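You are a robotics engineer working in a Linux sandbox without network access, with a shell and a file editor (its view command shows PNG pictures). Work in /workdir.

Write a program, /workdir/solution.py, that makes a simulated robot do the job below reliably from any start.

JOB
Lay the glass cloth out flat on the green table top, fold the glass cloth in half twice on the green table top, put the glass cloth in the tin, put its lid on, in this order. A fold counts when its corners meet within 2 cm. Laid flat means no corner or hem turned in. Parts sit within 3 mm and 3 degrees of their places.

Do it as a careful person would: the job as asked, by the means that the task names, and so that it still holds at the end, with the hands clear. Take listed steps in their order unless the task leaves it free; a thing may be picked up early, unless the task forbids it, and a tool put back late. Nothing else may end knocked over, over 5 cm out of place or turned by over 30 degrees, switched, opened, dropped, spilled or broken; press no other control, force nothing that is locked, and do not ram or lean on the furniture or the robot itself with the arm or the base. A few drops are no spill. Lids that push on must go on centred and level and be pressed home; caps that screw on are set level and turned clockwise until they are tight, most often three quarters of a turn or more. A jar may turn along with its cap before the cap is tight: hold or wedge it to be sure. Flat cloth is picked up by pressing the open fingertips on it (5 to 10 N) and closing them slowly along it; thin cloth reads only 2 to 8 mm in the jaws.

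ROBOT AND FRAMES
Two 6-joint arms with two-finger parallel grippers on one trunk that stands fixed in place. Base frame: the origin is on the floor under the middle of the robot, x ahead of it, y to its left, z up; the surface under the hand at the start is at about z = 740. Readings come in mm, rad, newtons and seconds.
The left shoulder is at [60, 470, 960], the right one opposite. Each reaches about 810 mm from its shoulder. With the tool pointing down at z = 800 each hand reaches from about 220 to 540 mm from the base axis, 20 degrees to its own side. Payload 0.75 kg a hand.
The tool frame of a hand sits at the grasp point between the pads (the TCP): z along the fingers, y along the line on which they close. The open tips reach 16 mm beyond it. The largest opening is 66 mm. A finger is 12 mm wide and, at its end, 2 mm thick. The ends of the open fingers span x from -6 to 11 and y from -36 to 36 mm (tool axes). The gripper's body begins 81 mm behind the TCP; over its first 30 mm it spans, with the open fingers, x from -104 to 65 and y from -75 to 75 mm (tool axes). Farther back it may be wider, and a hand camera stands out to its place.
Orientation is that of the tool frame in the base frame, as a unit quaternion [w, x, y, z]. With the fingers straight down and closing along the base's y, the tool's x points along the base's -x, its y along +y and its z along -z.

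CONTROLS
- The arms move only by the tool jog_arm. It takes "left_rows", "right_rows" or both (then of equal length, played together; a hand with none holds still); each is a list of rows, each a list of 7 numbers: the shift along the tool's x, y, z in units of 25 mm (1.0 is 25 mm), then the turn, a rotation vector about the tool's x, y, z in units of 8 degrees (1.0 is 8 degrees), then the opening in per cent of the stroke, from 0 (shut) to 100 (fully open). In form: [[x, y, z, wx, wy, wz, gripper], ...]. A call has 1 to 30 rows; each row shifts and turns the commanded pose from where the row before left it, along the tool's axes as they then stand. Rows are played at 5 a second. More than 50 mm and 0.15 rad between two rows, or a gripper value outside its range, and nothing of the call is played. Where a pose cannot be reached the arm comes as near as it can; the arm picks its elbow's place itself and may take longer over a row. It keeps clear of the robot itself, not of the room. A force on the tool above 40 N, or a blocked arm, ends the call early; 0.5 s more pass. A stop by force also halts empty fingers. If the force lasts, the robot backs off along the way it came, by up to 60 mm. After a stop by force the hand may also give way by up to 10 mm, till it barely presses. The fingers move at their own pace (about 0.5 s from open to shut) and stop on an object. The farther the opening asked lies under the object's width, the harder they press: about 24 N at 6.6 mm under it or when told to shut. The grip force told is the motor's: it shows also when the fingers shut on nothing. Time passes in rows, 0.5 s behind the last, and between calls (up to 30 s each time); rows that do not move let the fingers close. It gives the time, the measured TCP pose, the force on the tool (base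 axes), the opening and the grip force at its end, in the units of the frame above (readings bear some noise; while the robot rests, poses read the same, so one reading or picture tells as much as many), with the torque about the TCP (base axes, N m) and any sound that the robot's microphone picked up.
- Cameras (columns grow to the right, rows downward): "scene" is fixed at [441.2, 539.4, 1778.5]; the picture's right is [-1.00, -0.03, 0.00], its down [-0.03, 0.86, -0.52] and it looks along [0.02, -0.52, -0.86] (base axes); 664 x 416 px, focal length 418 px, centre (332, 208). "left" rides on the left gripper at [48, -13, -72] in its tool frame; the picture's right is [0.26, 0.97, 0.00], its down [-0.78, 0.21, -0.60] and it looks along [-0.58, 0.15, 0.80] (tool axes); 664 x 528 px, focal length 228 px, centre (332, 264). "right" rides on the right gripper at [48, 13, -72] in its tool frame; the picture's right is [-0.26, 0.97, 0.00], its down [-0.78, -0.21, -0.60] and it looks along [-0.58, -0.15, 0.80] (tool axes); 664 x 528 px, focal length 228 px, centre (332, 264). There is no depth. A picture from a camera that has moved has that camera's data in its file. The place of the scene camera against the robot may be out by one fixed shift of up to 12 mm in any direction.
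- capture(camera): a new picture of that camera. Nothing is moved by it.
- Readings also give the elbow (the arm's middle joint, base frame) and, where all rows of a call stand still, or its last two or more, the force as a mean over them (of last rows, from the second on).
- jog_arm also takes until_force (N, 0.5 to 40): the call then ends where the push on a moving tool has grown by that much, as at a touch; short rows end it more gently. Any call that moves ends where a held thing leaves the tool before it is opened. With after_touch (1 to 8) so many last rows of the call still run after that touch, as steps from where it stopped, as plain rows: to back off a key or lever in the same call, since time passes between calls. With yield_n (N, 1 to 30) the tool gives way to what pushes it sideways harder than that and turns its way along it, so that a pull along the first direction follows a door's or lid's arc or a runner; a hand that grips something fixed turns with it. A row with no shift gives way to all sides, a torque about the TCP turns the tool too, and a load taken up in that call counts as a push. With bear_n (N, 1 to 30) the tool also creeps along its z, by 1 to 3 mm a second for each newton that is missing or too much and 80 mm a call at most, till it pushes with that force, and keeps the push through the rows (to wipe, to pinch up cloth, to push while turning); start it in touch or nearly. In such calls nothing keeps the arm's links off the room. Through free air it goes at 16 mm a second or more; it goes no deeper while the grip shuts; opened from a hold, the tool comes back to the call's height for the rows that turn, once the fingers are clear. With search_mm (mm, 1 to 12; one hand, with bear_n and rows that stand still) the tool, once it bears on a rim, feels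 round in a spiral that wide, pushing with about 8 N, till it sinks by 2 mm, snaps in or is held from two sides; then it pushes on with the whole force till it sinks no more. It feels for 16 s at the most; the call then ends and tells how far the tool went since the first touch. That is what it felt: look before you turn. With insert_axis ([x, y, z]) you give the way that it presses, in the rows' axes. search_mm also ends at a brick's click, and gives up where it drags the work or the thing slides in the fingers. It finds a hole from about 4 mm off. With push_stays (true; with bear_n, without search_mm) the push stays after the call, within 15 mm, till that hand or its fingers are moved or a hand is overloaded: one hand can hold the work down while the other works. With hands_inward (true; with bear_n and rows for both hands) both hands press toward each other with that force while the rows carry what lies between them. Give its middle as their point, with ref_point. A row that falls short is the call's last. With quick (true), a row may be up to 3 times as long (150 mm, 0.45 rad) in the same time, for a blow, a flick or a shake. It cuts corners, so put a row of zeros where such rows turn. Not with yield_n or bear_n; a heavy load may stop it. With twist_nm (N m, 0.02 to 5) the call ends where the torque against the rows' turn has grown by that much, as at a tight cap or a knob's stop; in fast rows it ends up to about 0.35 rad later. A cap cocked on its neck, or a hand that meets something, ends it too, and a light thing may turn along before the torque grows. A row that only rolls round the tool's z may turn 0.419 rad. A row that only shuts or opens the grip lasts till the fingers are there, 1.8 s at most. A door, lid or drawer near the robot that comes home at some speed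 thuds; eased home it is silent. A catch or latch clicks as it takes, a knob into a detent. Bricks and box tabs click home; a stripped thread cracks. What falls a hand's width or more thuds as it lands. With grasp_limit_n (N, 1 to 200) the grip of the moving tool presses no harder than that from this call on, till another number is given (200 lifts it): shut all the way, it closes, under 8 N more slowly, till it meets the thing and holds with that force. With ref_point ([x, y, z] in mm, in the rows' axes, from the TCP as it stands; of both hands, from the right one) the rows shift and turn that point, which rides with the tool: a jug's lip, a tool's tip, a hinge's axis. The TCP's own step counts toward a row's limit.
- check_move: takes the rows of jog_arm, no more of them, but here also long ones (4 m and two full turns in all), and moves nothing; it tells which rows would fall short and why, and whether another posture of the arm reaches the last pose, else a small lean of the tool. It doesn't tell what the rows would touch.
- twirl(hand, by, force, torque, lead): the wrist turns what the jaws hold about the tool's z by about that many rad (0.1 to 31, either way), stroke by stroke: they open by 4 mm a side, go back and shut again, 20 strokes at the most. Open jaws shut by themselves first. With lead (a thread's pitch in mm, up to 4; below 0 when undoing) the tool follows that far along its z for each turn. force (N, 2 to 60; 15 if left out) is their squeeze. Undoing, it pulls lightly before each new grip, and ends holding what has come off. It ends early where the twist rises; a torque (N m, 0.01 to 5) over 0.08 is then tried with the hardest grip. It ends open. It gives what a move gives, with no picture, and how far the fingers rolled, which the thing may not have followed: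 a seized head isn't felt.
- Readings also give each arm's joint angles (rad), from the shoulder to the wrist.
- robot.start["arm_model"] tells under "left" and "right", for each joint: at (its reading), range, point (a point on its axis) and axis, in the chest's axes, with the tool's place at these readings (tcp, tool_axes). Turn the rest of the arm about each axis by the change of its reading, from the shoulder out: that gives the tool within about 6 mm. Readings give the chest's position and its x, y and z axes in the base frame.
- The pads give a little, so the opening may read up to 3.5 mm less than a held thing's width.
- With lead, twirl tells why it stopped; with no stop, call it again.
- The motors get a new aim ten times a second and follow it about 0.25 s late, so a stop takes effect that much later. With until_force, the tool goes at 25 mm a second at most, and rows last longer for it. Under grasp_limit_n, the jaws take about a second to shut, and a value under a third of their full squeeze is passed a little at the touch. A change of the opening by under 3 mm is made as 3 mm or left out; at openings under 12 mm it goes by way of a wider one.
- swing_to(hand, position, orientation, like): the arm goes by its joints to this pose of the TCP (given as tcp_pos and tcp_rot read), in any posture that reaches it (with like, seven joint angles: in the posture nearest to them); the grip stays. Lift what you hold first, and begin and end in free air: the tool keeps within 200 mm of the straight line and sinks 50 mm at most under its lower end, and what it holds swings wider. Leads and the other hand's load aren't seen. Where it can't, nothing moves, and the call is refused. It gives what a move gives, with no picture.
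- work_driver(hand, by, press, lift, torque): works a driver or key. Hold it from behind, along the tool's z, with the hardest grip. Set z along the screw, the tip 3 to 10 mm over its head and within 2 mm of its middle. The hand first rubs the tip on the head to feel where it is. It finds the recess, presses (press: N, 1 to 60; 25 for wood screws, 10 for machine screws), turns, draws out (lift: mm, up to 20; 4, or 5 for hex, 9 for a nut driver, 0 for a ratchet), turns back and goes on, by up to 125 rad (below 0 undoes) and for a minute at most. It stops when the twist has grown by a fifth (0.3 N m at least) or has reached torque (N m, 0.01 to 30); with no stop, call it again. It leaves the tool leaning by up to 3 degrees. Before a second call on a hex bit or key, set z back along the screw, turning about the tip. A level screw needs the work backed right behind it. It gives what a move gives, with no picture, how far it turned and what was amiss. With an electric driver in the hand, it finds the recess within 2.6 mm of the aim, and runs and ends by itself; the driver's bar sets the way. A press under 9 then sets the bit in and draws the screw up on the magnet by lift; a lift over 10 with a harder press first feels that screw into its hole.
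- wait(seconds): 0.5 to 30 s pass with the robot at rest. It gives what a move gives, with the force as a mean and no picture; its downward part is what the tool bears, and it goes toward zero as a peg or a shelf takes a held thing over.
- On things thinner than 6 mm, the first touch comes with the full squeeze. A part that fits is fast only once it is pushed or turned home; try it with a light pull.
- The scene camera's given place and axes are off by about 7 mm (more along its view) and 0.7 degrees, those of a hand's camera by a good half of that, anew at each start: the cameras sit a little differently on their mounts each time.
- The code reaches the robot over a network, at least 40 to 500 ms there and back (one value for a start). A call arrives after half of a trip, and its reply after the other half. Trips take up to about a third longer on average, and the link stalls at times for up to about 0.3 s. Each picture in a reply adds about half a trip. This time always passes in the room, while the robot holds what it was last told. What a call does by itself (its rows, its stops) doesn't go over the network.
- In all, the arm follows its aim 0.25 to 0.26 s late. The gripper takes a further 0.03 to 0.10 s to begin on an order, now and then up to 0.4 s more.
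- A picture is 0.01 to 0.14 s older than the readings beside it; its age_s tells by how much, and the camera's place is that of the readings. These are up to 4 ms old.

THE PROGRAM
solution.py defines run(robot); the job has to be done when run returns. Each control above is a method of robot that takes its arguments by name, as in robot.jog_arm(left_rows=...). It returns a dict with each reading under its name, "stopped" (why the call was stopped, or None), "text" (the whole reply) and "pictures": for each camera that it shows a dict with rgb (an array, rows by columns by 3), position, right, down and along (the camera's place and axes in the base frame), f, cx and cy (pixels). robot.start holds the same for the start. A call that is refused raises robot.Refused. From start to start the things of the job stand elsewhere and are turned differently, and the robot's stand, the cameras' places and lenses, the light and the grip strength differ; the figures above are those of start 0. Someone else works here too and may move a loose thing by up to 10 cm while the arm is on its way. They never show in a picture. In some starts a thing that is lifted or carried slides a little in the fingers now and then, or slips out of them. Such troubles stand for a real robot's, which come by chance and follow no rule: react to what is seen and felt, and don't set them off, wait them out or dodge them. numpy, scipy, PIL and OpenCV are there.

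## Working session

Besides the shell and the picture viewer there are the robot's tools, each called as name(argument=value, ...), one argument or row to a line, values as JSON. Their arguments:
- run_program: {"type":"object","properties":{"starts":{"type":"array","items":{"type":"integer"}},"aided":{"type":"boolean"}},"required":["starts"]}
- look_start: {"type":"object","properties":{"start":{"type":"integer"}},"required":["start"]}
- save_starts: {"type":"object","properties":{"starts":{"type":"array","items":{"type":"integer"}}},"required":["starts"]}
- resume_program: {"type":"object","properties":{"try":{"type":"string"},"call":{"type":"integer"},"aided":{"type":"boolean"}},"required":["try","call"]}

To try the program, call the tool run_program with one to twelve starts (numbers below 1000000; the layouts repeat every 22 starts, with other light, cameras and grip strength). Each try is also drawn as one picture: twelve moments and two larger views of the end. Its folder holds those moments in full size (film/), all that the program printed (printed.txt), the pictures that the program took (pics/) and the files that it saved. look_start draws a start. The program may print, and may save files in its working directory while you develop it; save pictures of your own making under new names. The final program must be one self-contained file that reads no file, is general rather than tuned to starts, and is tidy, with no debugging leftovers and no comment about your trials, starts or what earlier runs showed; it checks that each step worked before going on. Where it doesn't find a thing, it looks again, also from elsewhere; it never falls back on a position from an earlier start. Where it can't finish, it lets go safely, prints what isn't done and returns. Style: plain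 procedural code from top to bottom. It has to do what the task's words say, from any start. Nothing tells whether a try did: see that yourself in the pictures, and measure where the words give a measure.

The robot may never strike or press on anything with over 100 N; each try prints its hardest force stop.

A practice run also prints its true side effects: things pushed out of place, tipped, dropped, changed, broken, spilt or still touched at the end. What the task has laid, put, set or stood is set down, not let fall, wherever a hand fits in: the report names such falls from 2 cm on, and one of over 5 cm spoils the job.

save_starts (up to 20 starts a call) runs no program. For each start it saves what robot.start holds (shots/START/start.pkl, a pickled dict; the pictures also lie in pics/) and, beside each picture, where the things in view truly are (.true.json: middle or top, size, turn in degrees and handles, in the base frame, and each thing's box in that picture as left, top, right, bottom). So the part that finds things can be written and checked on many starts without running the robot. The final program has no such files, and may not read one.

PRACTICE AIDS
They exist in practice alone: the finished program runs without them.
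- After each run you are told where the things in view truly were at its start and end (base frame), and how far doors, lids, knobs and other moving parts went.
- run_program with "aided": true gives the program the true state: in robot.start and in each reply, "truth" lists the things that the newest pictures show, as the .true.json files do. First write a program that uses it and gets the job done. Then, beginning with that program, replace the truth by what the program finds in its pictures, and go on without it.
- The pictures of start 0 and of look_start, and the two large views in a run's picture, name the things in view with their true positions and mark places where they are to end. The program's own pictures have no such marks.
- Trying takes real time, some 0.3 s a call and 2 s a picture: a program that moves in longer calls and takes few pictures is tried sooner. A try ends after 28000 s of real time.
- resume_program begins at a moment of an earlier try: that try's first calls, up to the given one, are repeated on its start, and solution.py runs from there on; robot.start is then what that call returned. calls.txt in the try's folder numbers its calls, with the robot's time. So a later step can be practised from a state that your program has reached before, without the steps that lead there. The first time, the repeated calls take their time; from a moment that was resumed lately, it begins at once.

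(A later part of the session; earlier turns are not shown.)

```bash
cd /workdir; sed -n 365,410p dev/parts/p1.py; sed -n 1,285p dev/parts/p5.py
```

```text
def crowding(stages, height):
    """How badly the arms get in each other's way if they go to these goals in turn."""
    poses, total = {hand: aim_of(hand) for hand in HANDS}, 0.0
    for goals in stages:
        paths = {hand: route(hand, poses[hand], goals[hand], height) for hand in goals}
        for leg in range(3):
            ends = dict(poses, **{hand: paths[hand][leg][:2] for hand in goals})
            for share in np.linspace(0.125, 1, 8):
                balls = []
                for hand in HANDS:
                    (tip, axes), end = poses[hand], ends[hand][0]
                    turn = cv2.Rodrigues(share * turn_between(hand, poses[hand], ends[hand]))[0]
                    balls.append(arm_balls(hand, tip + share * (end - tip), axes @ turn))
                total += max(14 - gap_between(*balls), 0)
            poses = ends
    return total


def travel(goals, height=880.0):
    """Go to poses (tip, axes, opening), one hand after the other if they would meet."""
    choices = [[goals]]
    for hand in goals:
        other = OTHER[hand]
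        in_turn = [{hand: goals[hand]}] + ([{other: goals[other]}] if other in goals else [])
        choices += [in_turn, [{other: parking(other)}] + in_turn]
    if crowding(choices[0], height) > 0:
        choices.sort(key=lambda stages: crowding(stages, height) + 3 * len(stages))
        note("crowded", [(len(s), crowding(s, height)) for s in choices])  #D
    for stage in choices[0]:
        if not any(follow({hand: route(hand, aim_of(hand), goal, height + extra)
                           for hand, goal in stage.items()}) for extra in (0, 30)):
            for hand in stage:
                if aim_of(hand)[0][2] > TABLE + 130 and state["opening"][hand] > 0:
                    state["aim"][hand] = as_read(hand, *parking(hand)[:2])
                    regain_aim(hand)
            return False
        for hand in state["adrift"] & set(stage):
            regain_aim(hand)
    return True


def park(hands):
    return travel({hand: parking(hand) for hand in hands}, height=920.0)

# ---------------------------------------------------------------- handling the cloth

NEAR_HEM = 258.0
CARRYING_ANGLES = np.mgrid[-120:121:10, -40:81:5, -40:41:10].reshape(3, -1)
CARRYING_AXES = tool_axes(*CARRYING_ANGLES)
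# By what is pinched: its layers, the opening, how far inside the edge the outer fingertip and the
# fingers' middle come down at least, and by how many degrees the outer finger dips.
PINCHES = {"corner": (1, 32.0, -3.0, 9.0, 0.0), "top": (2, 32.0, 9.0, 14.0, 0.0), "sheet": (1, 43.0, 0.0, 12.0, 0.0),
           "strip": (2, 38.0, -7.0, 12.0, 6.0), "pad": (4, 42.0, -10.0, 0.0, 0.0)}


def survey(centre=None):
    """Look at the whole cloth with both hands; returns its plan."""
    for attempt in range(4):
        if centre is None:
            if attempt:
                park(HANDS)
            view = table_view([snap("scene")], state["top"].mean(axis=0), 510, 3.0)
            if view["outline"] is None or view["area"] < 0.08 * CLOTH ** 2:
                continue
            centre = view["centre"]
        travel({hand: viewpoint(hand, at(centre + [0, SIDE[hand] * 125], TABLE), 370,
                                heading=-SIDE[hand] * 90, low=15) for hand in HANDS})
        view = table_view([snap(camera) for camera in HANDS + ("scene",)], centre, 330, 1.5)
        true_cloth("survey")  #D
        if view["outline"] is None or view["area"] < 0.12 * CLOTH ** 2:
            centre = None
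        elif np.linalg.norm(view["centre"] - centre) > 70 and attempt < 3:
            centre = view["centre"]
        else:
            return view
    raise Unfinished("the cloth is nowhere to be seen")


def spot_at(place, inward, edges, kind, care=1.0, **more):
    """How to pinch the cloth at a place on its outline, inside the edges that have these inward bearings.

    The fingers close along the last edge; care tells how much that matters.
    """
    layers, opening, margin, inset, dip = PINCHES[kind]
    return dict(more, place=place, inward=inward, edges=np.array([direction(edge) for edge in edges]),
                heading=edges[-1], layers=layers, care=care, opening=opening, margin=margin, inset=inset, dip=dip)


def corner_spot(corner, toward, kind="corner", **options):
    """A spot in a corner, with the fingers closing along that edge which runs nearer to the bearing toward."""
    inward = corner["inward"]
    turn = np.copysign(45, wrapped(toward - inward))
    return dict(corner, **spot_at(corner["place"], inward, [inward + turn, inward - turn], kind, **options))


def hem_spots(left, right, **options):
    """The spots at which the hands take a hem by its corners."""
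    run = bearing(left["place"] - right["place"])
    return {"left": corner_spot(left, run + 180, **options), "right": corner_spot(right, run, **options)}


def pinch_place(spot, axes=None):
    """The place between the open fingertips."""
    closing = direction(spot["heading"] + 90 if axes is None else bearing(axes[:, 1]))
    insets = np.maximum(spot["margin"] + spot["opening"] / 2 * np.abs(spot["edges"] @ closing), spot["inset"])
    return spot["place"] + insets @ spot["edges"]


def plan_pinch(spots):
    """The tool axes with which the hands can pinch their spots together and their cost, or None."""
    turn, tilt = (grid.ravel() for grid in np.meshgrid(np.arange(-180, 180, 5), np.arange(-20, 41, 4)))
    tips, ways = {}, {}
    for hand, spot in spots.items():
        tips[hand] = at(pinch_place(spot), TABLE)
        heading = spot["heading"] + turn
        costs = (tilt ** 2 / 30 + 0.3 * np.abs(tilt)
                 + spot["care"] * np.abs(wrapped(turn, 180))
                 + 0.15 * np.maximum(np.abs(wrapped(heading - azimuth(hand, tips[hand]))) - 75, 0))
        roll = spot["dip"] * spot["edges"][0] @ direction(heading + 90)
        ways[hand] = postures(hand, tips[hand], tool_axes(heading, tilt, roll), costs, 12)
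    return keep_apart(tips, ways)


def over(spot, axes):
    return at(pinch_place(spot, axes), TABLE + 75) - at(axes[:, 2], 0) * 60, axes, STROKE


def hover_over(spots):
    """Bring the open hands over their spots. Returns the axes in which they are to pinch, or None."""
    axes, _ = plan_pinch(spots) or (None, None)
    arrived = axes and travel({hand: over(spots[hand], axes[hand]) for hand in spots}, height=865.0)
    return axes if arrived else None


def to_middle_line(view, spot, place):
    """The step along a spot's edge from a place on it to the cloth's middle line, which runs beside a stripe.

    It is nil for spots that are not meant to lie on that line.
    """
    if "stripe" not in spot:
        return np.zeros(2)
    steps = np.arange(-21, 21.1, 0.5)[:, None] * spot["stripe"]
    profile = gaussian_filter1d(redness(view, place + STRIPE / 2 * spot["stripe"] + steps, spot["inward"]), 5)
    note("stripe", steps[np.argmax(profile)] @ spot["stripe"], 100 * profile.max(), 100 * np.median(profile))  #D
    return steps[np.argmax(profile)] * (profile.max() > np.median(profile) + 0.02)


def spot_below(hand, spot):
    """Find the corner or edge of a spot again from close by. Returns the spot as seen, or None."""
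    view, inward = table_view([snap(hand)], spot["place"], 110, 0.7), direction(spot["inward"])
    costs = [(distance(c["place"], spot["place"]) + 0.3 * c["angles"][:2].mean()
              + 0.3 * abs(wrapped(c["inward"] - spot["inward"])), k, c)
             for k, c in enumerate(corners_of(view, widest=160))
             if distance(c["place"], spot["place"]) < 40 and abs(wrapped(c["inward"] - spot["inward"])) < 60]
    draw("hover" + hand[0], view, [spot["place"]], [(c["place"], c["place"] + 20 * direction(c["inward"])) for _, _, c in sorted(costs)[:1]])  #D
    note("corner", hand, spot["place"], costs and min(costs)[2])  #D
    if costs and len(spot["edges"]) == 2:
        return dict(spot, place=min(costs)[2]["place"])
    if view["outline"] is None or not view["seen"].any():
        return None
    offsets = view["outline"][view["seen"]] - spot["place"]
    nearest = offsets[np.argmin(np.linalg.norm(offsets, axis=1))]
    place = spot["place"] + nearest @ inward * inward
    return dict(spot, place=place + to_middle_line(view, spot, place)) if np.linalg.norm(nearest) < 18 else None


def holds_cloth(hand):
    return 0.35 < grip_width(hand) < 14


def upward_force(hand):
    return state["readings"].get(hand + "_mean force", state["readings"][hand + "_force"])[2]


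def press(places, floor=TABLE):
    """Lower the fingertips from just over a floor until they push on it.

    An arm gives way both up and outward, so its aim sinks and draws in alike.
    """
    free = {hand: upward_force(hand) for hand in places}
    out = {hand: place - state["shoulder"][hand][:2] for hand, place in places.items()}
    spring = {hand: (np.linalg.norm(out[hand]) / 430) ** 2 for hand in places}
    depths = {hand: 5 * spring[hand] - 1 for hand in places}
    for _ in range(4):
        move({hand: (at(places[hand] - 0.6 * (depths[hand] + 2) * unit(out[hand]), floor - depths[hand]), None, None)
              for hand in places}, speed=50, rest=3)
        weak = [hand for hand in places if upward_force(hand) - free[hand] < 5]
        note("pressed", {hand: (pose_of(hand)[0] - at(place, TABLE), upward_force(hand) - free[hand]) for hand, place in places.items()})  #D
        if not weak:
            break
        depths.update({hand: depths[hand] + 2 + 2 * spring[hand] for hand in weak})


def close_slowly(spots):
    """Close the fingers a little with each row, so that the cloth rises between them.

    A hand moves meanwhile so that its inner finger stays put and the outer one pushes the edge.
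    Returns by how much.
    """
    tips, drift = {hand: aim_of(hand)[0] for hand in spots}, {}
    for hand, spot in spots.items():
        closing = at(direction(bearing(aim_of(hand)[1][:, 1])), 0)
        drift[hand] = (spot["opening"] / 2 - 2) * (closing[:2] @ spot["edges"][0]) * closing - UP
    for _ in range(2):
        if follow({hand: [(tips[hand] + share * drift[hand], None, min(spot["opening"] * (1 - share) + 24 * share, state["opening"][hand] * STROKE / 100))
                          for share in (0.2, 0.4, 0.6, 0.8, 1.0)] for hand, spot in spots.items()}):
            break
    move({hand: (None, None, 14) for hand in spots})
    set_grip(spots, 0)
    return drift


def press_on(spots, axes):
    """Press the open fingertips on the cloth at spots. Returns the places that the hands aim at for it.

    A first descent shows how far the arms trail; the second comes the same way and allows for it.
    """
    def descend(places, **options):
        follow({hand: [(at(place + 9 * direction(azimuth(hand, place) + 90), TABLE + 42),
                        axes[hand], spots[hand]["opening"]), (at(place, TABLE + 24), None, None),
                       (at(place, TABLE + 11 + 2 * spots[hand]["layers"]), None, None)]
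                for hand, place in places.items()}, speed=130, **options)

    aims = {hand: pinch_place(spot, axes[hand]) for hand, spot in spots.items()}
    descend(aims)
    places = {hand: 2 * aim - pose_of(hand)[0][:2] for hand, aim in aims.items()}
    astray = dict(places)
    for _ in range(4):
        descend(astray, rest=3)
        note("landing", {hand: pose_of(hand)[0] - at(aim, TABLE) for hand, aim in aims.items()})  #D
        press(astray)
        for hand in list(astray):
            spot, shot = spots[hand], snap(hand)
            tip = pose_of(hand)[0][:2]
            miss = to_middle_line(table_view([shot], tip, 70, 0.7), spot, tip - spot["inset"] * spot["edges"][-1])
            if np.linalg.norm(miss) < 2.6:
                del astray[hand]
            else:
                astray[hand] = places[hand] = places[hand] + 0.8 * miss
        if not astray:
            break
    return places


def pinch(spots, places):
    """Close the fingers that press on spots, and lift the pleats a little."""
    state["pinched"].update({hand: pose_of(hand) for hand in spots})
    drift = close_slowly(spots)
    note("closed", {hand: (pose_of(hand)[0] - at(place, TABLE), grip_width(hand)) for hand, place in places.items()})  #D
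    move({hand: (at(place + drift[hand][:2], TABLE + 14), None, None) for hand, place in places.items()}, speed=60, rest=3)
    note("lifted", [grip_width(hand) for hand in places])  #D


def take(spots):
    """Look closely at spots and pinch them. Returns whether all are held."""
    def failed_at(hands):
        state["failed"] += [spots[hand]["place"] for hand in hands]
        state["misses"] += 1
        return False

    axes = hover_over(spots)
    seen = {hand: axes and spot_below(hand, spot) for hand, spot in spots.items()}
    if not all(seen.values()):
        return failed_at(hand for hand in spots if not seen[hand])
    if not all(within_reach(hand, at(pinch_place(spot, axes[hand]), TABLE), axes[hand])
               for hand, spot in seen.items()):
        axes = hover_over(seen)
        if not axes:
            return failed_at(spots)
    spots = seen
    pinch(spots, press_on(spots, axes))
    for _ in range(2):
        empty = [hand for hand in spots if not holds_cloth(hand)]
        if not empty:
            break
        note("EMPTY", empty)  #D
        move({hand: over(spots[hand], axes[hand]) for hand in empty})
        for hand in empty:
            spot = spot_below(hand, spots[hand]) or spots[hand]
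            spots[hand] = dict(spot, opening=min(spot["opening"] + 6, STROKE), inset=spot["inset"] + 4)
        again = {hand: spots[hand] for hand in empty}
        pinch(again, press_on(again, axes))
    empty = [hand for hand in spots if not holds_cloth(hand)]
    if empty:
        let_go(spots)
        return failed_at(empty)
    state["failed"], state["misses"] = [], 0
    return True


def draw_up(hands, floor=TABLE):
    """Raise the open fingers out of the cloth, and part the hands if they are close."""
    tips = {hand: at(aim_of(hand)[0], floor + 90) for hand in hands}
    room = {hand: 40 * unit(tips[hand] - tips.get(OTHER[hand], tips[hand])) for hand in hands}
    follow({hand: [(drawn_in(hand, tip, aim_of(hand)[1]), None, None)
                   for tip in (tips[hand] - 40 * UP, tips[hand] + room[hand] * (hands_apart() < 220))]
            for hand in hands}, speed=150)


def let_go(hands, floor=TABLE, opening=42):
    """Open the fingers just over a floor and draw them up."""
    move({hand: (at(aim_of(hand)[0], floor + 4 + 17 * abs(aim_of(hand)[1][2, 1])), None, None)
          for hand in hands}, speed=100)
    set_grip(hands, opening)
    draw_up(hands, floor)


def sweep_out():
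    """Let go of a hem and brush its corners outward."""
    tips = {hand: aim_of(hand)[0][:2] for hand in HANDS}
    move({hand: (at(tips[hand], TABLE + 3), None, None) for hand in HANDS}, speed=100)
    set_grip(HANDS, 24)
    move({hand: (at(tips[hand] + 38 * unit(tips[hand] - tips[OTHER[hand]]), TABLE + 8), None, None)
          for hand in HANDS}, speed=70)
    draw_up(HANDS)


def ways_to_slide(hand, start, pivot, shift, turn, floor):
    """The ways (tips, axes, cost) in which a hand can turn what it presses at start about pivot and shift it."""
    shares = np.linspace(0, 1, 7)
    tips = np.array([at(pivot + share ** 2 * shift + about_z(share * turn)[:2, :2] @ (start - pivot), floor)
                     for share in shares])
    for askew in range(-60, 61, 20):
        headings = azimuth(hand, tips[3]) + askew + (shares - 0.5) * turn
        tilts = [least_tilt(hand, tip, heading, margin=8) for tip, heading in zip(tips, headings)]
        if None not in tilts:
            yield tips, tool_axes(headings, tilts), max(tilts) + 0.1 * abs(askew)
```

```bash
cd /workdir; cat dev/parts/p6.py dev/parts/p9.py; cat dev/x22.py
```

```text
# ---------------------------------------------------------------- folding

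FOLD_END = 320.0
LEAN = 35.0
BEYOND = 12.0


def middle_spots(view, corners):
    """The spots at which the hands take the cloth on the line that halves it.

    That line runs beside a stripe, on the side toward the end whose hem is red.
    """
    near_left, near_right, far_right, far_left = (corner["place"] for corner in corners)
    left, right = (near_left + far_left) / 2, (near_right + far_right) / 2
    along = unit(far_left + far_right - near_left - near_right)
    across = bearing(along) + 90
    ends = [(near_right + 0.25 * (near_left - near_right), 1), (far_right + 0.25 * (far_left - far_right), -1)]
    near, far = (redness(view, end + way * np.arange(-2.0, 16.0)[:, None] * along, across).sum() for end, way in ends)
    note("ends", near, far)  #D
    stripe = along if near > far else -along
    return {"left": spot_at(left, across + 180, [across + 180], "sheet", care=5.0, stripe=stripe),
            "right": spot_at(right, across, [across], "sheet", care=5.0, stripe=stripe)}


def holding(centre, turn, span, z):
    """Tips for both hands holding a line of cloth, turned from crosswise by turn, z over the table."""
    return {hand: at(np.add(centre, SIDE[hand] * span / 2 * direction(turn + 90)), TABLE + z) for hand in HANDS}


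def held_line():
    """The middle between the hands, how far their line is turned from crosswise, and its length."""
    left, right = (aim_of(hand)[0][:2] for hand in HANDS)
    return (left + right) / 2, bearing(left - right) - 90, hands_apart()


def fold_in_half(spots):
    """Lift the cloth by its middle line until its halves hang together, and drag it out toward the robot.

    The hems come down at a shallow angle, so that they trail. Returns whether the cloth was pinched.
    """
    if not take(spots):
        return False
    middle, lie, span = held_line()
    true_cloth("taken", True); note("grips", [grip_width(hand) for hand in HANDS], span)  #D
    drop, end = CLOTH / 2 - 8, np.array([FOLD_END, state["middle"]])
    start = end + [300, 0]
    held = carry([holding(middle, lie, span, z) for z in (40, 120, drop + 42)], 120, upright=False)
    stations = [holding(middle + share * (start - middle), (1 - share) * lie, span, drop + 42) for share in (0.5, 1)]
    stations += [holding(end + share * (start - end), 0, span, z) for share, z in (
        (0.98, drop + 12), (0.7, drop - 9), (0.42, drop - 32), (0.18, 50), (0.07, 20), (0.02, 12), (0, 11))]
    if held and carry(stations, 140, upright=False, lean=LEAN):
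        let_go(HANDS, opening=STROKE)
    else:
        set_down()
    return True


def turn_strip(view):
    """Turn the strip, pressing on both its halves, until it points at the robot. Returns where its centre goes."""
    goal = np.array([458.0, max(0.0, beside_tin() + 130) + 0.3 * min(state["middle"], 0)])
    choices = []
    for reach in (100, 80):
        for spine in (-90, 90) if goal[1] < 60 else (90, -90):
            turn, far = wrapped(spine - state["spine"]), "right" if spine < 0 else "left"
            outward = direction(-turn)
            if abs(turn) < 120:
                choices.append(({far: view["centre"] + reach * outward, OTHER[far]: view["centre"] - 125 * outward}, turn))
    slide(choices, view["centre"], goal - view["centre"])
    return goal


def end_spots(corners):
    """The spots at which the hands take the strip's near end; the fingers close along the strip.

    Where the layers are not joined, the fingers go farther in, so as to catch both.
    """
    near, far = (corners[0], corners[3]), (corners[1], corners[2])
    if near[0]["place"][0] > far[0]["place"][0]:
        near, far = far, near
    joined, free = (corner_spot(corner, bearing(far[0]["place"] - near[0]["place"]), "strip", care=5.0) for corner in near)
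    hand = "left" if free["place"][1] > joined["place"][1] else "right"
    return {hand: dict(free, inset=17.0), OTHER[hand]: joined}


def lower_end(near, way=1):
    """The middle of the strip's end that lies on the table about there and how that is turned, or None."""
    view = table_view([snap(camera) for camera in HANDS + ("scene",)], near, 170, 1.0, TABLE + 3)
    draw("lower", view)  #D
    if view["outline"] is None:
        return None
    ahead, aside = way * (view["outline"][view["seen"]] - near).T
    between = np.abs(aside) < 62
    between &= ahead < ahead[between].min(initial=np.inf) + 25
    if between.sum() < 60:
        return None
    slope, end = np.polyfit(aside[between], ahead[between], 1)
    ahead, aside = ahead - end - slope * aside, aside + slope * (ahead - end)
    sides = [aside[(ahead > 15) & (ahead < 60) & (np.abs(aside - side * CLOTH / 4) < 40)] for side in (1, -1)]
    middles = [np.median(points) - side * (CLOTH / 4 + 2) for points, side in zip(sides, (1, -1)) if len(points) > 10]
    note("lower", near + [way * end, 0], -np.degrees(slope), middles)  #D
    return (near + way * np.array([end, np.mean(middles)]), -np.degrees(np.arctan(slope))) if middles else None


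def let_go_of_end():
    let_go(HANDS, TABLE + 3, 30)


def fold_again(spots):
    """Hang the strip by one end, drag half of it onto the table and lay the held end on the other one.

    The table's edge wipes open what is turned under. Returns whether the strip was pinched.
    """
    if not take(spots):
        return False
    middle, lie, span = held_line()
    true_cloth("taken", True); note("grips", [grip_width(hand) for hand in HANDS], span); [snap(hand) for hand in HANDS]  #D
    held = carry([holding(middle + 15 * direction(lie), lie, span, 60)], 80, upright=False)
    true_cloth("lifted", True); note("grips", [grip_width(hand) for hand in HANDS]); [snap(hand) for hand in HANDS]  #D
    edge, y = state["top"][0, 0], middle[1]
    way = [(middle[0] + 100, 210), (middle[0] + 130, 365), (edge - 36, 365), (edge - 36, 250), (edge + 110, 205), (515, 150)]
    held = held and carry([holding([x, y], 0, span, z) for x, z in way], 170, upright=False)
    true_cloth("out", True); note("grips", [grip_width(hand) for hand in HANDS])  #D
    seen = held and lower_end(np.array([320.0, y]))
    if not seen:
        set_down()
        return True
    end, lie = seen
    end = end + BEYOND * direction(lie)
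    stations = [holding(end + share * (np.array([515.0, y]) - end), (1 - share) * lie, span, z)
                for share, z in ((0.75, 135), (0.45, 95), (0.2, 55), (0.05, 30), (0, 18))]
    carry(stations, 100, upright=False)
    pairs("LAID"); note("grips", [grip_width(hand) for hand in HANDS], stations[-1]); [snap(hand) for hand in HANDS]  #D
    let_go_of_end()
    return True


def folded_corners(view):
    """The corners of the folded cloth, beginning with those of its spine, or None if its layers are astray.

    It is a rectangle of the right size only if its layers lie on each other.
    """
    if state["folds"] == 1:
        _, (length, width), angle = cv2.minAreaRect(view["outline"].astype(np.float32))
        state["spine"] += wrapped(angle + 90 * (length > width) - state["spine"], 180)
    corners = rectangle(view, state["spine"] + 180)
    note("folded?", corners and [np.array([c[k] for c in corners]) for k in ("side", "missing", "bend")])  #D
    if corners and all(-32 < corner["side"] - side < 22 and corner["missing"] < 24
                       for corner, side in zip(corners, (CLOTH / state["folds"], CLOTH / 2) * 2)):
        state["spine"] = bearing(corners[0]["place"] - corners[1]["place"]) + 90
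        return corners
    return None

# ---------------------------------------------------------------- the job

STEPS = ("laying the cloth flat", "folding it twice", "putting it in the tin", "putting the lid on")
ROUNDS = 24


def begin(robot):
    start = robot.start
    state.clear()
    state.update({"robot": robot, "readings": start, "sightings": [], "table colour": {}, "adrift": set(),
                  "pinched": {}, "failed": [], "misses": 0, "hung": 0, "pulls": 0, "lays": 0, "done": 0,
                  "folds": 0, "spine": 0.0,
                  "offsets": {camera: np.zeros(6) for camera in ("scene",) + HANDS},
                  "mount": {hand: np.zeros(3) for hand in HANDS},
                  "mounts seen": {hand: [] for hand in HANDS}})
    state["shoulder"] = {hand: np.add(start["chest position"], start["arm_model"][hand]["point"][1])
                         for hand in HANDS}
    state["aim"] = {hand: read_pose(hand) for hand in HANDS}
    state["opening"] = {hand: 100.0 for hand in HANDS}
    for hand in HANDS:
        prepare(hand, start["pictures"][hand])


def lay_fold_and_stow():
    """Look at the cloth and do what comes next for it, until it lies folded in the tin."""
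    generator = np.random.default_rng(0)
    centre, spreads, leeway = None, 0, 0
    for _ in range(ROUNDS):
        view = survey(centre)
        note("ROUND", state["folds"], spreads, "area", view["area"] / CLOTH ** 2); draw("round", view); pairs("NOW"); dump_state("r%d" % _); out_of_time()  #D
        folded = state["folds"] and folded_corners(view)
        flat = lies_flat(view, leeway) and middle_spots(view, rectangle(view, 0))
        if folded and state["folds"] == 2:
            state["done"] = 2
            measure_tin(state["tin"])
            facing, centre = runway()
            turn = wrapped(facing + 180 - state["spine"])
            if distance(view["centre"], centre) > 30 or abs(turn) > 12:
                slide(either_hand(view["centre"], turn), view["centre"], centre - view["centre"])
            elif draw_into_tin(spine_spot(folded)) and lies_in_tin():
                return
        elif folded:
            if abs(wrapped(state["spine"] - 90, 180)) > 20:
                centre = turn_strip(view)
            elif fold_again(end_spots(folded)):
                centre = view["centre"] - [65, 0]
                state.update(folds=2, spine=state.get("g", 0.0))
        elif flat and plan_pinch(flat):
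            centre, state["done"] = view["centre"], 1
            if fold_in_half(flat):
                centre = np.array([FOLD_END + CLOTH / 4, state["middle"]])
                state.update(folds=1, spine=180.0)
        else:
            leeway = min(leeway + 4 * lies_flat(view, 12), 10)
            centre = spread(view, lambda: generator.normal(0, 0.7 * spreads))
            spreads, state["done"] = min(spreads + 1, 6), 0
    raise Unfinished("the cloth does not come to lie as it should")


def let_go_safely():
    """Lower what the hands still hold until it rests, and open them."""
    for hand in HANDS:
        if state["opening"][hand] == 0:
            rest = KNOB_TOP - 22 if holds_knob(hand) else TABLE + 10
            move({hand: (at(aim_of(hand)[0], rest), None, None)}, speed=100, until_force=20)
            set_grip([hand], STROKE)
            move({hand: (aim_of(hand)[0] + 80 * UP, None, None)})


def run(robot):
    begin(robot)
    try:
        make_room()
        lay_fold_and_stow()
        state["done"] = 3
        put_lid_on()
    except (Unfinished, robot.Refused) as trouble:
        print("Not done: %s (%s)." % (", ".join(STEPS[state["done"]:]), trouble))
        note("UNFINISHED", trouble)  #D
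        let_go_safely()
    park(HANDS)
    pairs("FINAL"); true_thing("tin"); true_thing("tin lid")  #D
_run,_fc=run,folded_corners
_G={'n':0}
def folded_corners(view):
    r=_fc(view); c=true_cloth('chk'); k=2 if state['folds']==1 else 3
    d=sorted(float(np.linalg.norm((c[i]-c[j])[:k])) for i in range(4) for j in range(i))
    worst=d[1] if state['folds']==1 else d[5]; note('JUDGE',state['folds'],bool(r),worst)
    if worst>(19 if state['folds']==1 else 25): return None
    if not r:
        r=rectangle(view,state['spine']+180)
        if r: state['spine']=bearing(r[0]['place']-r[1]['place'])+90
    return r
def ends(tag,near,hand):
    c=true_cloth(tag,True); far=[i for i in range(4) if i not in near]
    tip=pose_of(hand)[0]; m=[1,SIDE[hand],1]
    note('ENDS',tag,(c[near[0]]-tip)*m,(c[near[1]]-tip)*m,'hp',distance(*c[near]),'lp',distance(*c[far]),'low',c[far[0]],c[far[1]],'g',[grip_width(h) for h in (hand,OTHER[hand])])
    return c,distance(*c[far])
def fold_again(spots):
    mode,rel=_G['plan'][_G['n']%len(_G['plan'])]; _G['n']+=1
    oh=max(spots,key=lambda h:spots[h]['inset']); spots={h:spots[h] for h in HANDS}
    c=true_cloth('before',True); near=list(np.argsort(c[:,0])[:2]); E=lambda t:ends(t,near,oh); E('before')
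    note('TRIAL',mode,rel,oh)
    if not take(spots): return False
    middle,lie,span=held_line(); E('taken'); [snap(h) for h in HANDS]
    held=carry([holding(middle+15*direction(lie),lie,span,70)],80,upright=False)
    E('lifted'); [snap(h) for h in HANDS]
    edge,y=state['top'][0,0],middle[1]
    if mode=='S':
        way=[(middle[0]+100,210),(middle[0]+130,365)]
        for k in range(2):
            held=held and carry([holding([x,y],0,span,z) for x,z in way+[(edge-36,365),(edge-36,250),(edge+110,205),(520,150)]],170,upright=False)
            _,low=E('out'); seen=held and lower_end(np.array([310.,y]))
            if not held or low<16: break
            way=[(420,250),(330,365)]
        apex,sgn,bey=np.array([520.,y]),1,15; state['g']=0.
    else:
        held=held and carry([holding([x,y],0,span,z) for x,z in ((310,120),(300,160))],120,upright=False)
        E('out'); seen=held and lower_end(np.array([520.,y]),-1)
        apex,sgn,bey=np.array([300.,y]),-1,4; state['g']=180.
    if not seen: set_down(); return True
    end,lie=seen; end=end+sgn*bey*direction(lie)-2.5*SIDE[oh]*direction(lie+90)
    st=[holding(end+s*(apex-end),(1-s)*lie,span,z) for s,z in ((.75,150),(.5,125),(.25,80),(.1,45),(.02,26))]
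    carry(st,100,upright=False); move({h:(None,None,None) for h in HANDS},rest=2); E('near')
    goal=holding(end,lie,span,17); miss=np.mean([st[-1][h]-pose_of(h)[0] for h in HANDS],axis=0)*[1,1,0]
    move({h:(goal[h]+miss,None,None) for h in HANDS},speed=50,rest=2)
    pairs('LAID'); E('laid'); note('AIM',end,lie,span,miss,[pose_of(h)[0]-goal[h] for h in HANDS]); [snap(h) for h in HANDS]
    tips={h:aim_of(h)[0] for h in HANDS}; out=at(-sgn*direction(lie),0)
    move({h:(at(tips[h],TABLE+11),None,None) for h in HANDS},speed=60); set_grip(HANDS,32)
    pairs('OPENED'); E('opened')
    if rel=='sweep':
        move({h:(at(tips[h]+40*out,TABLE+15),None,None) for h in HANDS},speed=60); draw_up(HANDS); pairs('SWEPT'); E('swept')
    else:
        move({h:(at(tips[h],TABLE+60),None,None) for h in HANDS},speed=100); pairs('UP'); E('up'); [snap(h) for h in HANDS]
        draw_up(HANDS)
    return True
PLANS=[('S','up'),('G','up'),('S','up'),('G','sweep')]
STARTS=[0,1,2,3,4,5,7,9,10,13,6,16]
def run(robot):
    k=STARTS.index(start_no()); _D['limit']=520; _G['plan']=[PLANS[k%4],PLANS[(k+1)%4]]
    _run(robot)
```

```bash
cd /workdir; cat dev/lg.sh; G='TRIAL|landing|pressed|LOST|closed|lifted|ENDS (before|taken|lifted)' W=230 dev/lg.sh 043 0 1 2 3 | awk '/TRIAL/{p=1} p{print} /ENDS lifted/{p=0}' | head -120
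```

```text
#!/bin/bash
# lg.sh run starts... : compact log
r=$1; shift
for s in "$@"; do echo "== $s"; grep -E "${G:-ROUND|EMPTY|SLIP|LOST|UNFIN|FOLD|pull|TRUE (hang|fold)|corner .*\(\)$}" runs/${r}_start$s/log.txt | cut -c1-${W:-130}; done
201.5 TRIAL S up left
211.6 landing left=[0.84 -2.13 18.8] right=[0.58 1.29 15.2]
213.3 pressed left=([2.56 0.60 5.9] 9.3) right=([1.96 -3.0 5.7] 20.5)
216.1 LOST stopped in row 1 (right hand): the force on the tool passed its limit at 45 N (the readings are from after the stop); the commanded pose is now the measured one ((left [300.9 60.8 756.0] [307.7 67.0 744.8]) (right [278.
222.0 closed left=([4.7 -4.2 6.0] 4.6) right=([-3.4 -1.01 4.8] 0.00)
223.6 lifted (2.70 0.00)
228.2 landing right=[0.41 0.86 15.3]
230.0 pressed right=([-4.8 0.41 5.9] 19.3)
231.8 LOST stopped in row 5 (right hand): the force on the tool passed its limit at 40 N (the readings are from after the stop); the commanded pose is now the measured one ((right [271.9 -77.5 757.6] [301.4 -84.7 746.7])) (right j
236.8 closed right=([16.2 4.5 5.5] 2.70)
238.3 lifted (2.70)
238.3 ENDS taken [-4.2 14.4 1.38] [-5.2 14.4 2.38] hp 1.41 lp 6.2 low [623.0 42.0 745.0] [626.0 47.0 747.0] g (2.70 2.70)
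240.1 TRUE lifted open 0.45 top 810.0 ((311 58 798) (623 43 745) (625 47 747) (310 59 799))
240.1 ENDS lifted [-3.2 14.7 -2.48] [-4.2 15.7 -1.48] hp 1.73 lp 4.9 low [623.0 43.0 745.0] [625.0 47.0 747.0] g (2.30 2.70)
348.3 TRIAL G up left
360.4 landing left=[-1.18 -0.10 7.1] right=[0.33 -1.19 8.4]
362.2 pressed left=([-2.11 7.2 3.9] 30.4) right=([-4.8 -5.2 3.0] 31.2)
364.0 LOST stopped in row 2 (left hand): the force on the tool passed its limit at 48 N (the readings are from after the stop); the commanded pose is now the measured one ((left [286.2 79.8 755.9] [307.6 74.4 746.2]) (right [274.7
367.0 LOST stopped in row 1 (left hand): the held thing left the tool; the commanded pose is now the measured one ((left [309.2 68.1 755.7] [308.1 74.6 746.2]) (right [297.1 -64.7 753.8] [297.8 -71.1 744.7])) (left joints allow a 
373.1 closed left=([17.0 -5.2 5.1] 2.70) right=([14.8 1.47 3.7] 4.2)
374.6 lifted (2.50 4.0)
374.6 ENDS taken [-4.6 -4.4 24.9] [-4.6 11.6 12.9] hp 20.0 lp 10.6 low [620.0 83.0 745.0] [629.0 79.0 741.0] g (2.50 4.0)
376.9 TRUE lifted open 0.45 top 826.0 ((327 65 826) (618 83 745) (627 79 741) (325 80 812))
376.9 ENDS lifted [-1.77 -1.93 25.8] [-3.8 13.1 11.8] hp 20.6 lp 10.6 low [618.0 83.0 745.0] [627.0 79.0 741.0] g (2.50 2.70)
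315.7 TRIAL S up left
329.8 landing left=[1.37 -1.77 20.9] right=[1.53 1.36 17.4]
331.9 pressed left=([4.4 -0.30 2.84] 0.30) right=([2.88 1.96 7.0] 15.9)
333.5 pressed left=([4.1 -0.26 2.56] 6.0) right=([3.0 1.81 6.9] 16.3)
337.4 LOST stopped in row 5 (left hand): the held thing left the tool; the commanded pose is now the measured one ((left [308.2 74.9 753.2] [306.5 83.4 741.3]) (right [280.7 -71.7 755.8] [296.8 -81.0 744.2])) (left joints allow a 
340.3 LOST stopped in row 1 (right hand): the force on the tool passed its limit at 40 N (the readings are from after the stop); the commanded pose is now the measured one ((left [304.9 74.9 752.9] [306.2 83.7 741.1]) (right [287.
346.6 closed left=([13.2 -5.3 2.87] 5.5) right=([2.72 6.8 6.2] 2.80)
349.0 lifted (3.6 2.80)
349.0 ENDS taken [-2.79 18.9 1.23] [-3.8 19.9 1.23] hp 1.41 lp 13.3 low [628.0 67.0 741.0] [623.0 70.0 753.0] g (3.6 2.80)
352.2 TRUE lifted open 0.45 top 816.0 ((322 87 802) (628 67 741) (623 69 753) (321 88 803))
352.2 ENDS lifted [-2.31 18.8 0.29] [-3.3 19.8 1.29] hp 1.73 lp 13.2 low [628.0 67.0 741.0] [623.0 69.0 753.0] g (3.6 2.80)
215.0 TRIAL G sweep left
225.7 landing left=[1.50 -0.63 19.0] right=[-1.20 0.57 15.5]
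227.5 pressed left=([2.34 -1.34 5.8] 5.8) right=([2.82 -0.94 4.7] 17.8)
230.3 LOST stopped in row 1 (right hand): the force on the tool passed its limit at 49 N (the readings are from after the stop); the commanded pose is now the measured one ((left [310.9 83.9 757.1] [316.4 91.6 746.6]) (right [278.
231.9 closed left=([9.9 -6.3 5.1] 2.30) right=([-5.4 2.72 6.1] 2.60)
233.7 lifted (2.30 1.70)
233.7 ENDS taken [-13.5 20.7 -5.9] [-5.5 20.7 -2.93] hp 8.5 lp 11.4 low [633.0 67.0 741.0] [626.0 75.0 745.0] g (2.30 1.70)
235.5 TRUE lifted open 0.48 top 811.0 ((283 86 751) (633 67 741) (626 75 745) (318 95 797))
235.5 ENDS lifted [-39.7 12.4 -49.5] [-4.7 21.4 -3.5] hp 58.5 lp 11.4 low [633.0 67.0 741.0] [626.0 75.0 745.0] g (2.30 1.70)
```

```bash
cd /workdir; G='TRIAL|pressed|LOST|closed|lifted \(|ENDS (before|lifted)' W=150 dev/lg.sh 043 4 5 7 9 10 13 6 16 | awk '/==/{print} /ENDS before/{p=1} p{print} /ENDS lifted/{p=0}' | sed -e 's/the force on the tool passed its limit//; s/(the readings.*//; s/; the commanded.*//' | head -120; grep -l bear_n dev/x*.py dev/parts*/*.py
```

```text
== 4
== 5
383.8 ENDS before [-179.0 -91.8 -273.7] [-171.0 -91.8 -271.7] hp 8.2 lp 4.1 low [630.0 85.0 748.0] [630.0 86.0 752.0] g (66.0 66.0)
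383.8 TRIAL G up left
395.6 pressed left=([4.3 -1.70 7.0] 5.5) right=([-3.7 2.11 3.6] 7.4)
398.2 LOST stopped in row 5 (right hand): the held thing left the tool
401.1 LOST stopped in row 1 (right hand): the held thing left the tool
402.6 closed left=([13.2 -6.2 5.7] 2.30) right=([15.3 3.8 3.5] 2.10)
404.0 lifted (2.30 2.10)
405.8 ENDS lifted [-45.3 -1.74 -60.7] [-7.3 17.3 -1.67] hp 72.7 lp 4.5 low [630.0 85.0 748.0] [630.0 87.0 752.0] g (2.30 2.10)
== 7
205.2 ENDS before [-169.9 -92.1 -259.8] [-168.9 -90.1 -261.8] hp 3.0 lp 15.0 low [636.0 77.0 743.0] [632.0 85.0 755.0] g (66.0 65.7)
205.2 TRIAL S up left
222.3 pressed left=([-0.62 -2.92 7.9] 18.7) right=([1.04 5.1 4.9] 11.5)
227.2 LOST stopped in row 1 (left hand): the held thing left the tool
229.0 closed left=([11.4 -10.8 9.6] 7.6) right=([14.6 7.2 5.3] 2.30)
231.0 lifted (3.3 2.30)
234.5 ENDS lifted [-10.9 17.2 -10.9] [-1.93 17.2 -12.9] hp 9.2 lp 14.2 low [628.0 82.0 744.0] [624.0 90.0 755.0] g (3.3 2.30)
500.5 ENDS before [-173.4 -85.2 -261.8] [-172.4 -84.2 -262.8] hp 1.73 lp 18.5 low [620.0 84.0 742.0] [610.0 74.0 754.0] g (66.0 66.0)
500.5 TRIAL G sweep left
517.6 pressed left=([0.73 -0.87 7.5] 19.8) right=([-5.1 -6.2 4.4] 31.8)
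520.0 LOST stopped in row 2 (right hand):  at 46 N 
521.4 LOST stopped in row 3 (right hand):  at 40 N 
529.1 closed left=([3.3 -4.1 7.4] 4.0) right=([-9.2 -2.00 6.1] 7.9)
531.2 lifted (4.0 2.00)
535.0 ENDS lifted [-4.1 18.6 -2.30] [-2.06 19.6 -6.3] hp 4.6 lp 17.7 low [619.0 84.0 743.0] [607.0 77.0 754.0] g (4.0 2.00)
== 9
211.7 ENDS before [-175.3 -88.7 -257.4] [-172.3 -91.7 -251.4] hp 7.3 lp 14.9 low [633.0 47.0 741.0] [633.0 52.0 755.0] g (66.0 65.5)
211.7 TRIAL G sweep left
228.3 pressed left=([-0.10 -0.43 6.6] 11.3) right=([1.25 -3.6 6.0] 27.0)
231.4 LOST stopped in row 5 (right hand):  at 41 N 
233.8 LOST stopped in row 5 (left hand):  at 40 N 
241.3 closed left=([3.2 -6.3 7.0] 4.6) right=([-2.26 2.19 6.6] 7.2)
243.1 lifted (4.6 2.20)
246.8 ENDS lifted [-0.54 21.0 -5.8] [-1.54 8.0 12.2] hp 22.2 lp 14.9 low [628.0 44.0 741.0] [627.0 49.0 755.0] g (4.6 1.90)
== 10
186.9 ENDS before [-161.6 -90.5 -258.9] [-160.6 -91.5 -257.9] hp 1.73 lp 6.1 low [634.0 75.0 742.0] [635.0 75.0 748.0] g (65.9 65.9)
186.9 TRIAL S up left
202.1 pressed left=([1.48 -4.2 6.8] 8.5) right=([2.63 1.14 -0.91] 1.67)
203.6 pressed left=([1.67 -4.2 6.8] 8.3) right=([2.79 1.15 -0.99] 12.8)
213.3 closed left=([12.8 -8.3 5.5] 2.20) right=([18.4 0.99 -1.58] 2.60)
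215.2 lifted (2.20 2.20)
217.5 ENDS lifted [-49.3 1.59 -55.9] [-10.3 16.6 -0.92] hp 69.1 lp 6.0 low [632.0 75.0 742.0] [632.0 75.0 748.0] g (2.20 2.20)
== 13
284.6 ENDS before [-175.0 -94.6 -261.2] [-161.0 -90.6 -258.2] hp 14.9 lp 8.2 low [636.0 64.0 742.0] [638.0 64.0 750.0] g (65.9 65.9)
284.6 TRIAL G up left
297.4 pressed left=([6.4 -5.2 9.5] 9.6) right=([3.8 1.88 5.7] 15.0)
300.3 LOST stopped in row 1 (right hand):  at 40 N 
301.7 closed left=([13.1 -10.4 8.3] 1.30) right=([-3.4 4.8 5.5] 1.90)
303.3 lifted (1.30 1.80)
305.4 ENDS lifted [-40.5 15.0 -57.5] [-4.5 30.0 0.52] hp 69.9 lp 8.2 low [631.0 55.0 742.0] [633.0 55.0 750.0] g (1.00 1.80)
== 6
141.1 ENDS before [-165.8 -96.0 -251.0] [-164.8 -96.0 -250.0] hp 1.41 lp 5.5 low [632.0 70.0 747.0] [634.0 71.0 752.0] g (66.0 66.0)
141.1 TRIAL S up left
153.9 pressed left=([2.40 -1.67 3.8] 4.5) right=([1.69 -0.95 5.7] 16.8)
155.3 pressed left=([2.65 -2.82 3.7] 9.9) right=([1.79 -0.95 5.7] 18.6)
158.9 LOST stopped in row 1 (right hand): the held thing left the tool
160.5 closed left=([10.3 -8.0 2.97] 1.90) right=([12.5 4.2 5.0] 8.7)
162.1 lifted (1.90 2.50)
164.3 ENDS lifted [-44.1 5.1 -56.7] [6.9 17.1 12.3] hp 86.6 lp 5.5 low [632.0 70.0 747.0] [634.0 71.0 752.0] g (1.90 2.50)
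325.4 ENDS before [-168.5 -93.2 -255.4] [-161.5 -95.2 -253.4] hp 7.5 lp 11.2 low [632.0 85.0 752.0] [632.0 80.0 742.0] g (65.7 66.0)
325.4 TRIAL G sweep left
337.8 LOST stopped in row 5 (right hand):  at 45 N 
337.8 pressed left=([1.34 0.32 4.1] 14.6) right=([-5.3 -4.0 5.1] 31.6)
347.9 closed left=([16.4 -1.65 4.8] 2.80) right=([10.2 -4.4 5.4] 5.3)
349.3 lifted (2.80 5.3)
351.3 ENDS lifted [2.76 14.5 -3.5] [2.76 2.49 14.5] hp 21.6 lp 12.6 low [631.0 87.0 752.0] [632.0 81.0 741.0] g (2.80 5.3)
== 16
dev/x2.py
dev/parts_v5/p7.py
```

```bash
cd /workdir; ls runs | grep 042; G='TRIAL|landing|pressed|LOST|closed|lifted \(|ENDS (before|lifted)' W=150 dev/lg.sh 042 $(ls runs | grep 042 | sed 's/.*start//') | awk '/==/{print} /TRIAL/{p=1} p{print} /ENDS lifted/{p=0}' | sed -e 's/the force on the tool passed its limit//; s/(the readings.*//; s/; the commanded.*//' | head -90
```

```text
042_start0
042_start1
042_start10
042_start13
042_start18
042_start2
042_start3
042_start4
042_start5
042_start6
042_start7
042_start9
== 0
271.9 TRIAL S wide 0 rel press
282.1 landing left=[0.38 -0.46 23.0] right=[0.49 0.57 13.6]
283.8 pressed left=([1.96 -0.26 3.6] 1.98) right=([4.4 2.98 6.0] 12.8)
285.2 pressed left=([2.81 -0.99 3.3] 9.7) right=([4.6 3.1 5.9] 12.5)
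294.5 closed left=([14.0 -6.9 3.5] 4.6) right=([21.1 4.4 6.2] 7.2)
296.2 lifted (4.2 6.8)
298.0 ENDS lifted held-tip [-2.80 11.7 -2.86] [-3.8 12.7 3.1] heldpair 6.2 lowpair 9.5 low [613.0 23.0 741.0] [616.0 23.0 750.0] grips (4.2 6.8)
== 1
506.2 TRIAL S wide 0 rel unpinch
519.3 ENDS before held-tip [-144.2 -74.9 -258.4] [-142.2 -76.9 -259.4] heldpair 3.0 lowpair 21.0 low [609.0 -26.0 759.0] [615.0 -35.0 741.0] grips (65
519.3 TRIAL S wide 1 rel unpinch
532.4 ENDS before held-tip [-143.7 -74.2 -259.1] [-141.7 -76.2 -260.1] heldpair 3.0 lowpair 21.0 low [609.0 -26.0 759.0] [615.0 -35.0 741.0] grips (65
532.4 TRIAL S wide 0 rel unpinch
545.5 ENDS before held-tip [-143.7 -75.5 -258.9] [-141.7 -77.5 -259.9] heldpair 3.0 lowpair 21.0 low [609.0 -26.0 759.0] [615.0 -35.0 741.0] grips (65
545.5 TRIAL S wide 1 rel unpinch
558.7 ENDS before held-tip [-143.7 -75.1 -258.9] [-141.7 -77.1 -259.9] heldpair 3.0 lowpair 21.0 low [609.0 -26.0 759.0] [615.0 -35.0 741.0] grips (65
558.7 TRIAL S wide 0 rel unpinch
571.8 ENDS before held-tip [-143.8 -74.8 -259.1] [-141.8 -76.8 -260.1] heldpair 3.0 lowpair 21.0 low [609.0 -26.0 759.0] [615.0 -35.0 741.0] grips (65
571.8 TRIAL S wide 1 rel unpinch
585.1 ENDS before held-tip [-143.3 -74.1 -260.0] [-141.3 -76.1 -261.0] heldpair 3.0 lowpair 21.0 low [609.0 -26.0 759.0] [615.0 -35.0 741.0] grips (65
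585.1 TRIAL S wide 0 rel unpinch
598.1 ENDS before held-tip [-143.6 -73.6 -258.1] [-141.6 -75.6 -259.1] heldpair 3.0 lowpair 21.0 low [609.0 -26.0 759.0] [615.0 -35.0 741.0] grips (65
598.1 TRIAL S wide 1 rel unpinch
611.4 ENDS before held-tip [-144.1 -74.2 -259.5] [-142.1 -76.2 -260.5] heldpair 3.0 lowpair 21.0 low [609.0 -26.0 759.0] [615.0 -35.0 741.0] grips (65
611.4 TRIAL S wide 0 rel unpinch
== 10
== 10
 22.1 LOST stopped in row 6 (left hand): the held thing left the tool
 60.6 landing right=[-2.52 0.66 16.9]
 62.4 pressed right=([-2.23 -1.18 -1.40] 0.12)
 63.9 pressed right=([-3.7 -3.1 -6.0] 0.98)
 65.4 pressed right=([-3.4 -2.72 -6.4] 9.6)
 74.5 closed right=([1.15 6.0 -6.3] 4.8)
 76.3 lifted (2.60)
 96.1 landing left=[0.90 1.12 4.0] right=[0.79 -0.68 18.7]
 98.0 pressed left=([3.1 1.46 2.34] 13.6) right=([0.77 1.32 2.97] 0.43)
 99.5 pressed left=([3.1 1.44 2.36] 14.1) right=([0.05 0.48 -0.87] 0.58)
101.0 pressed left=([3.1 1.49 2.34] 14.1) right=([-0.31 0.13 -2.74] 3.9)
102.4 pressed left=([3.2 1.49 2.24] 13.5) right=([0.21 0.55 -3.2] 12.1)
108.2 closed left=([10.2 -8.1 2.27] 10.7) right=([9.0 8.3 -3.0] 2.20)
110.1 lifted (10.7 1.90)
147.9 landing left=[-2.25 0.72 5.9] right=[0.08 0.60 15.2]
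149.8 pressed left=([0.40 1.58 1.48] 13.4) right=([-5.6 -0.08 -2.34] 0.30)
151.3 pressed left=([0.50 1.58 1.38] 13.4) right=([-5.5 -0.27 -5.6] 6.4)
161.2 closed left=([1.82 -10.2 1.67] 2.20) right=([-4.8 9.6 -5.3] 2.20)
163.1 lifted (2.20 2.20)
193.2 landing left=[-3.6 1.76 6.9] right=[-0.86 0.72 18.3]
194.8 pressed left=([0.76 3.4 1.11] 14.2) right=([-1.91 1.13 -0.86] -0.15)
196.3 pressed left=([0.76 3.4 1.11] 14.6) right=([-3.2 0.01 -5.9] 1.24)
197.8 pressed left=([0.76 3.4 1.09] 14.3) right=([-3.2 -0.06 -6.0] 7.8)
208.9 closed left=([1.14 1.76 1.24] 5.9) right=([-3.1 -0.71 -5.9] 2.20)
210.8 lifted (2.20 2.20)
236.7 pressed left=([0.40 3.2 2.85] 11.5)
255.4 pressed right=([-3.1 -3.2 -0.90] 0.05)
256.9 pressed right=([-3.8 -4.3 -4.6] 5.8)
273.7 pressed right=([-2.78 -4.8 -1.24] -0.15)
275.1 pressed right=([-3.6 -5.6 -4.7] 5.8)
281.8 ENDS before held-tip [-110.4 -58.9 -261.2] [-109.4 -59.9 -258.2] heldpair 3.3 lowpair 15.0 low [618.0 62.0 741.0] [613.0 64.0 755.0] grips (65.9
281.8 TRIAL G wide 1 rel sweep
293.1 landing left=[1.08 -2.59 9.5] right=[-0.49 1.10 14.6]
295.0 pressed left=([1.88 0.18 4.3] 13.7) right=([-0.88 -1.23 -0.93] 0.30)
296.5 pressed left=([1.88 0.18 4.3] 14.4) right=([-0.54 -0.62 -1.30] 5.7)
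306.4 closed left=([24.9 -12.0 3.9] 6.3) right=([25.3 -9.3 -1.74] 6.7)
308.3 lifted (4.8 6.7)
310.6 ENDS lifted held-tip [11.3 24.3 1.33] [7.3 23.3 0.33] heldpair 4.2 lowpair 14.9 low [617.0 56.0 741.0] [612.0 57.0 755.0] grips (4.8 6.7)
== 13
265.6 TRIAL S wide 0 rel unpinch
276.3 landing left=[-0.23 0.46 20.1] right=[1.15 1.04 18.3]
278.1 pressed left=([4.7 -1.47 5.1] 7.7) right=([2.71 1.86 2.59] 4.9)
279.5 pressed left=([4.7 -1.47 5.0] 9.0) right=([3.3 2.07 2.32] 11.2)
288.8 closed left=([9.7 -0.13 4.6] 6.2) right=([17.0 5.9 2.67] 10.7)
290.6 lifted (5.0 9.6)
292.6 ENDS lifted held-tip [50.8 70.8 -55.6] [50.8 69.8 -57.6] heldpair 2.24 lowpair 13.6 low [572.0 -162.0 741.0] [568.0 -163.0 754.0] grips (5.0 9.6
298.5 TRIAL S wide True rel unpinch
303.8 landing left=[-0.85 3.1 20.5] right=[1.28 1.56 19.4]
305.6 pressed left=([4.5 -0.09 4.3] 4.4) right=([3.3 1.90 2.17] 4.4)
307.0 pressed left=([4.7 -0.14 4.0] 12.6) right=([3.7 2.07 1.70] 10.4)
316.5 closed left=([24.5 9.2 4.2] 7.4) right=([31.4 9.2 2.66] 8.2)
318.3 lifted (6.6 4.3)
320.3 ENDS lifted held-tip [55.5 64.1 -55.5] [54.5 65.1 -57.5] heldpair 2.45 lowpair 16.1 low [569.0 -161.0 741.0] [560.0 -164.0 754.0] grips (6.6 4.2
326.2 TRIAL S wide False rel unpinch
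331.8 landing left=[2.16 -1.14 19.4] right=[-0.35 -1.46 20.0]
333.6 pressed left=([4.5 -0.09 4.3] 7.4) right=([4.0 0.21 2.66] 4.4)
335.0 pressed left=([4.5 -0.08 4.3] 8.2) right=([5.1 0.30 1.92] 10.9)
339.6 closed left=([12.0 3.1 4.8] 7.8) right=([19.2 5.6 2.73] 5.8)
341.4 lifted (4.3 2.70)
343.4 ENDS lifted held-tip [49.6 57.3 -55.2] [65.6 65.3 -58.2] heldpair 18.1 lowpair 23.1 low [558.0 -154.0 741.0] [540.0 -162.0 753.0] grips (4.2 2.7
== 18
== 2
```

```bash
cd /workdir; cat dev/cp.py; python3 dev/cp.py a 4 0.75 043:10:204l:215l:217.5l:204r 043:6:155.4l:162.2l:164.3l:155.4r 043:5:395.7l:404.1l:405.8l:395.7r
```

```text
# cp.py out cols scale run:start:time+cam[:...]  first picture of that camera at or after the time
import sys; sys.path.insert(0,'/workdir/dev')
import dl,cv2,numpy as np
ims=[]; sc=float(sys.argv[3])
for a in sys.argv[4:]:
    run,s,*ts=a.split(':'); caps=dl.load('/workdir/runs/%s_start%s'%(run,s))
    for t in ts:
        h={'l':'left','r':'right','s':'scene'}[t[-1]]
        c=[c for c in caps if c['cam']==h and c['read']['time']>=float(t[:-1])-.06][0]; im=c['pic']['rgb']
        im=cv2.resize(im[30:300,200:540],(664,528),interpolation=cv2.INTER_CUBIC) if h=='scene' else im
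        im=cv2.resize(im,None,fx=sc,fy=sc,interpolation=cv2.INTER_AREA)
        cv2.putText(im,'%s %.0f%s'%(s,c['read']['time'],h[0]),(2,12),0,.45,(255,255,0),1); ims.append(im)
dl.grid(ims,int(sys.argv[2]),sys.argv[1])
```

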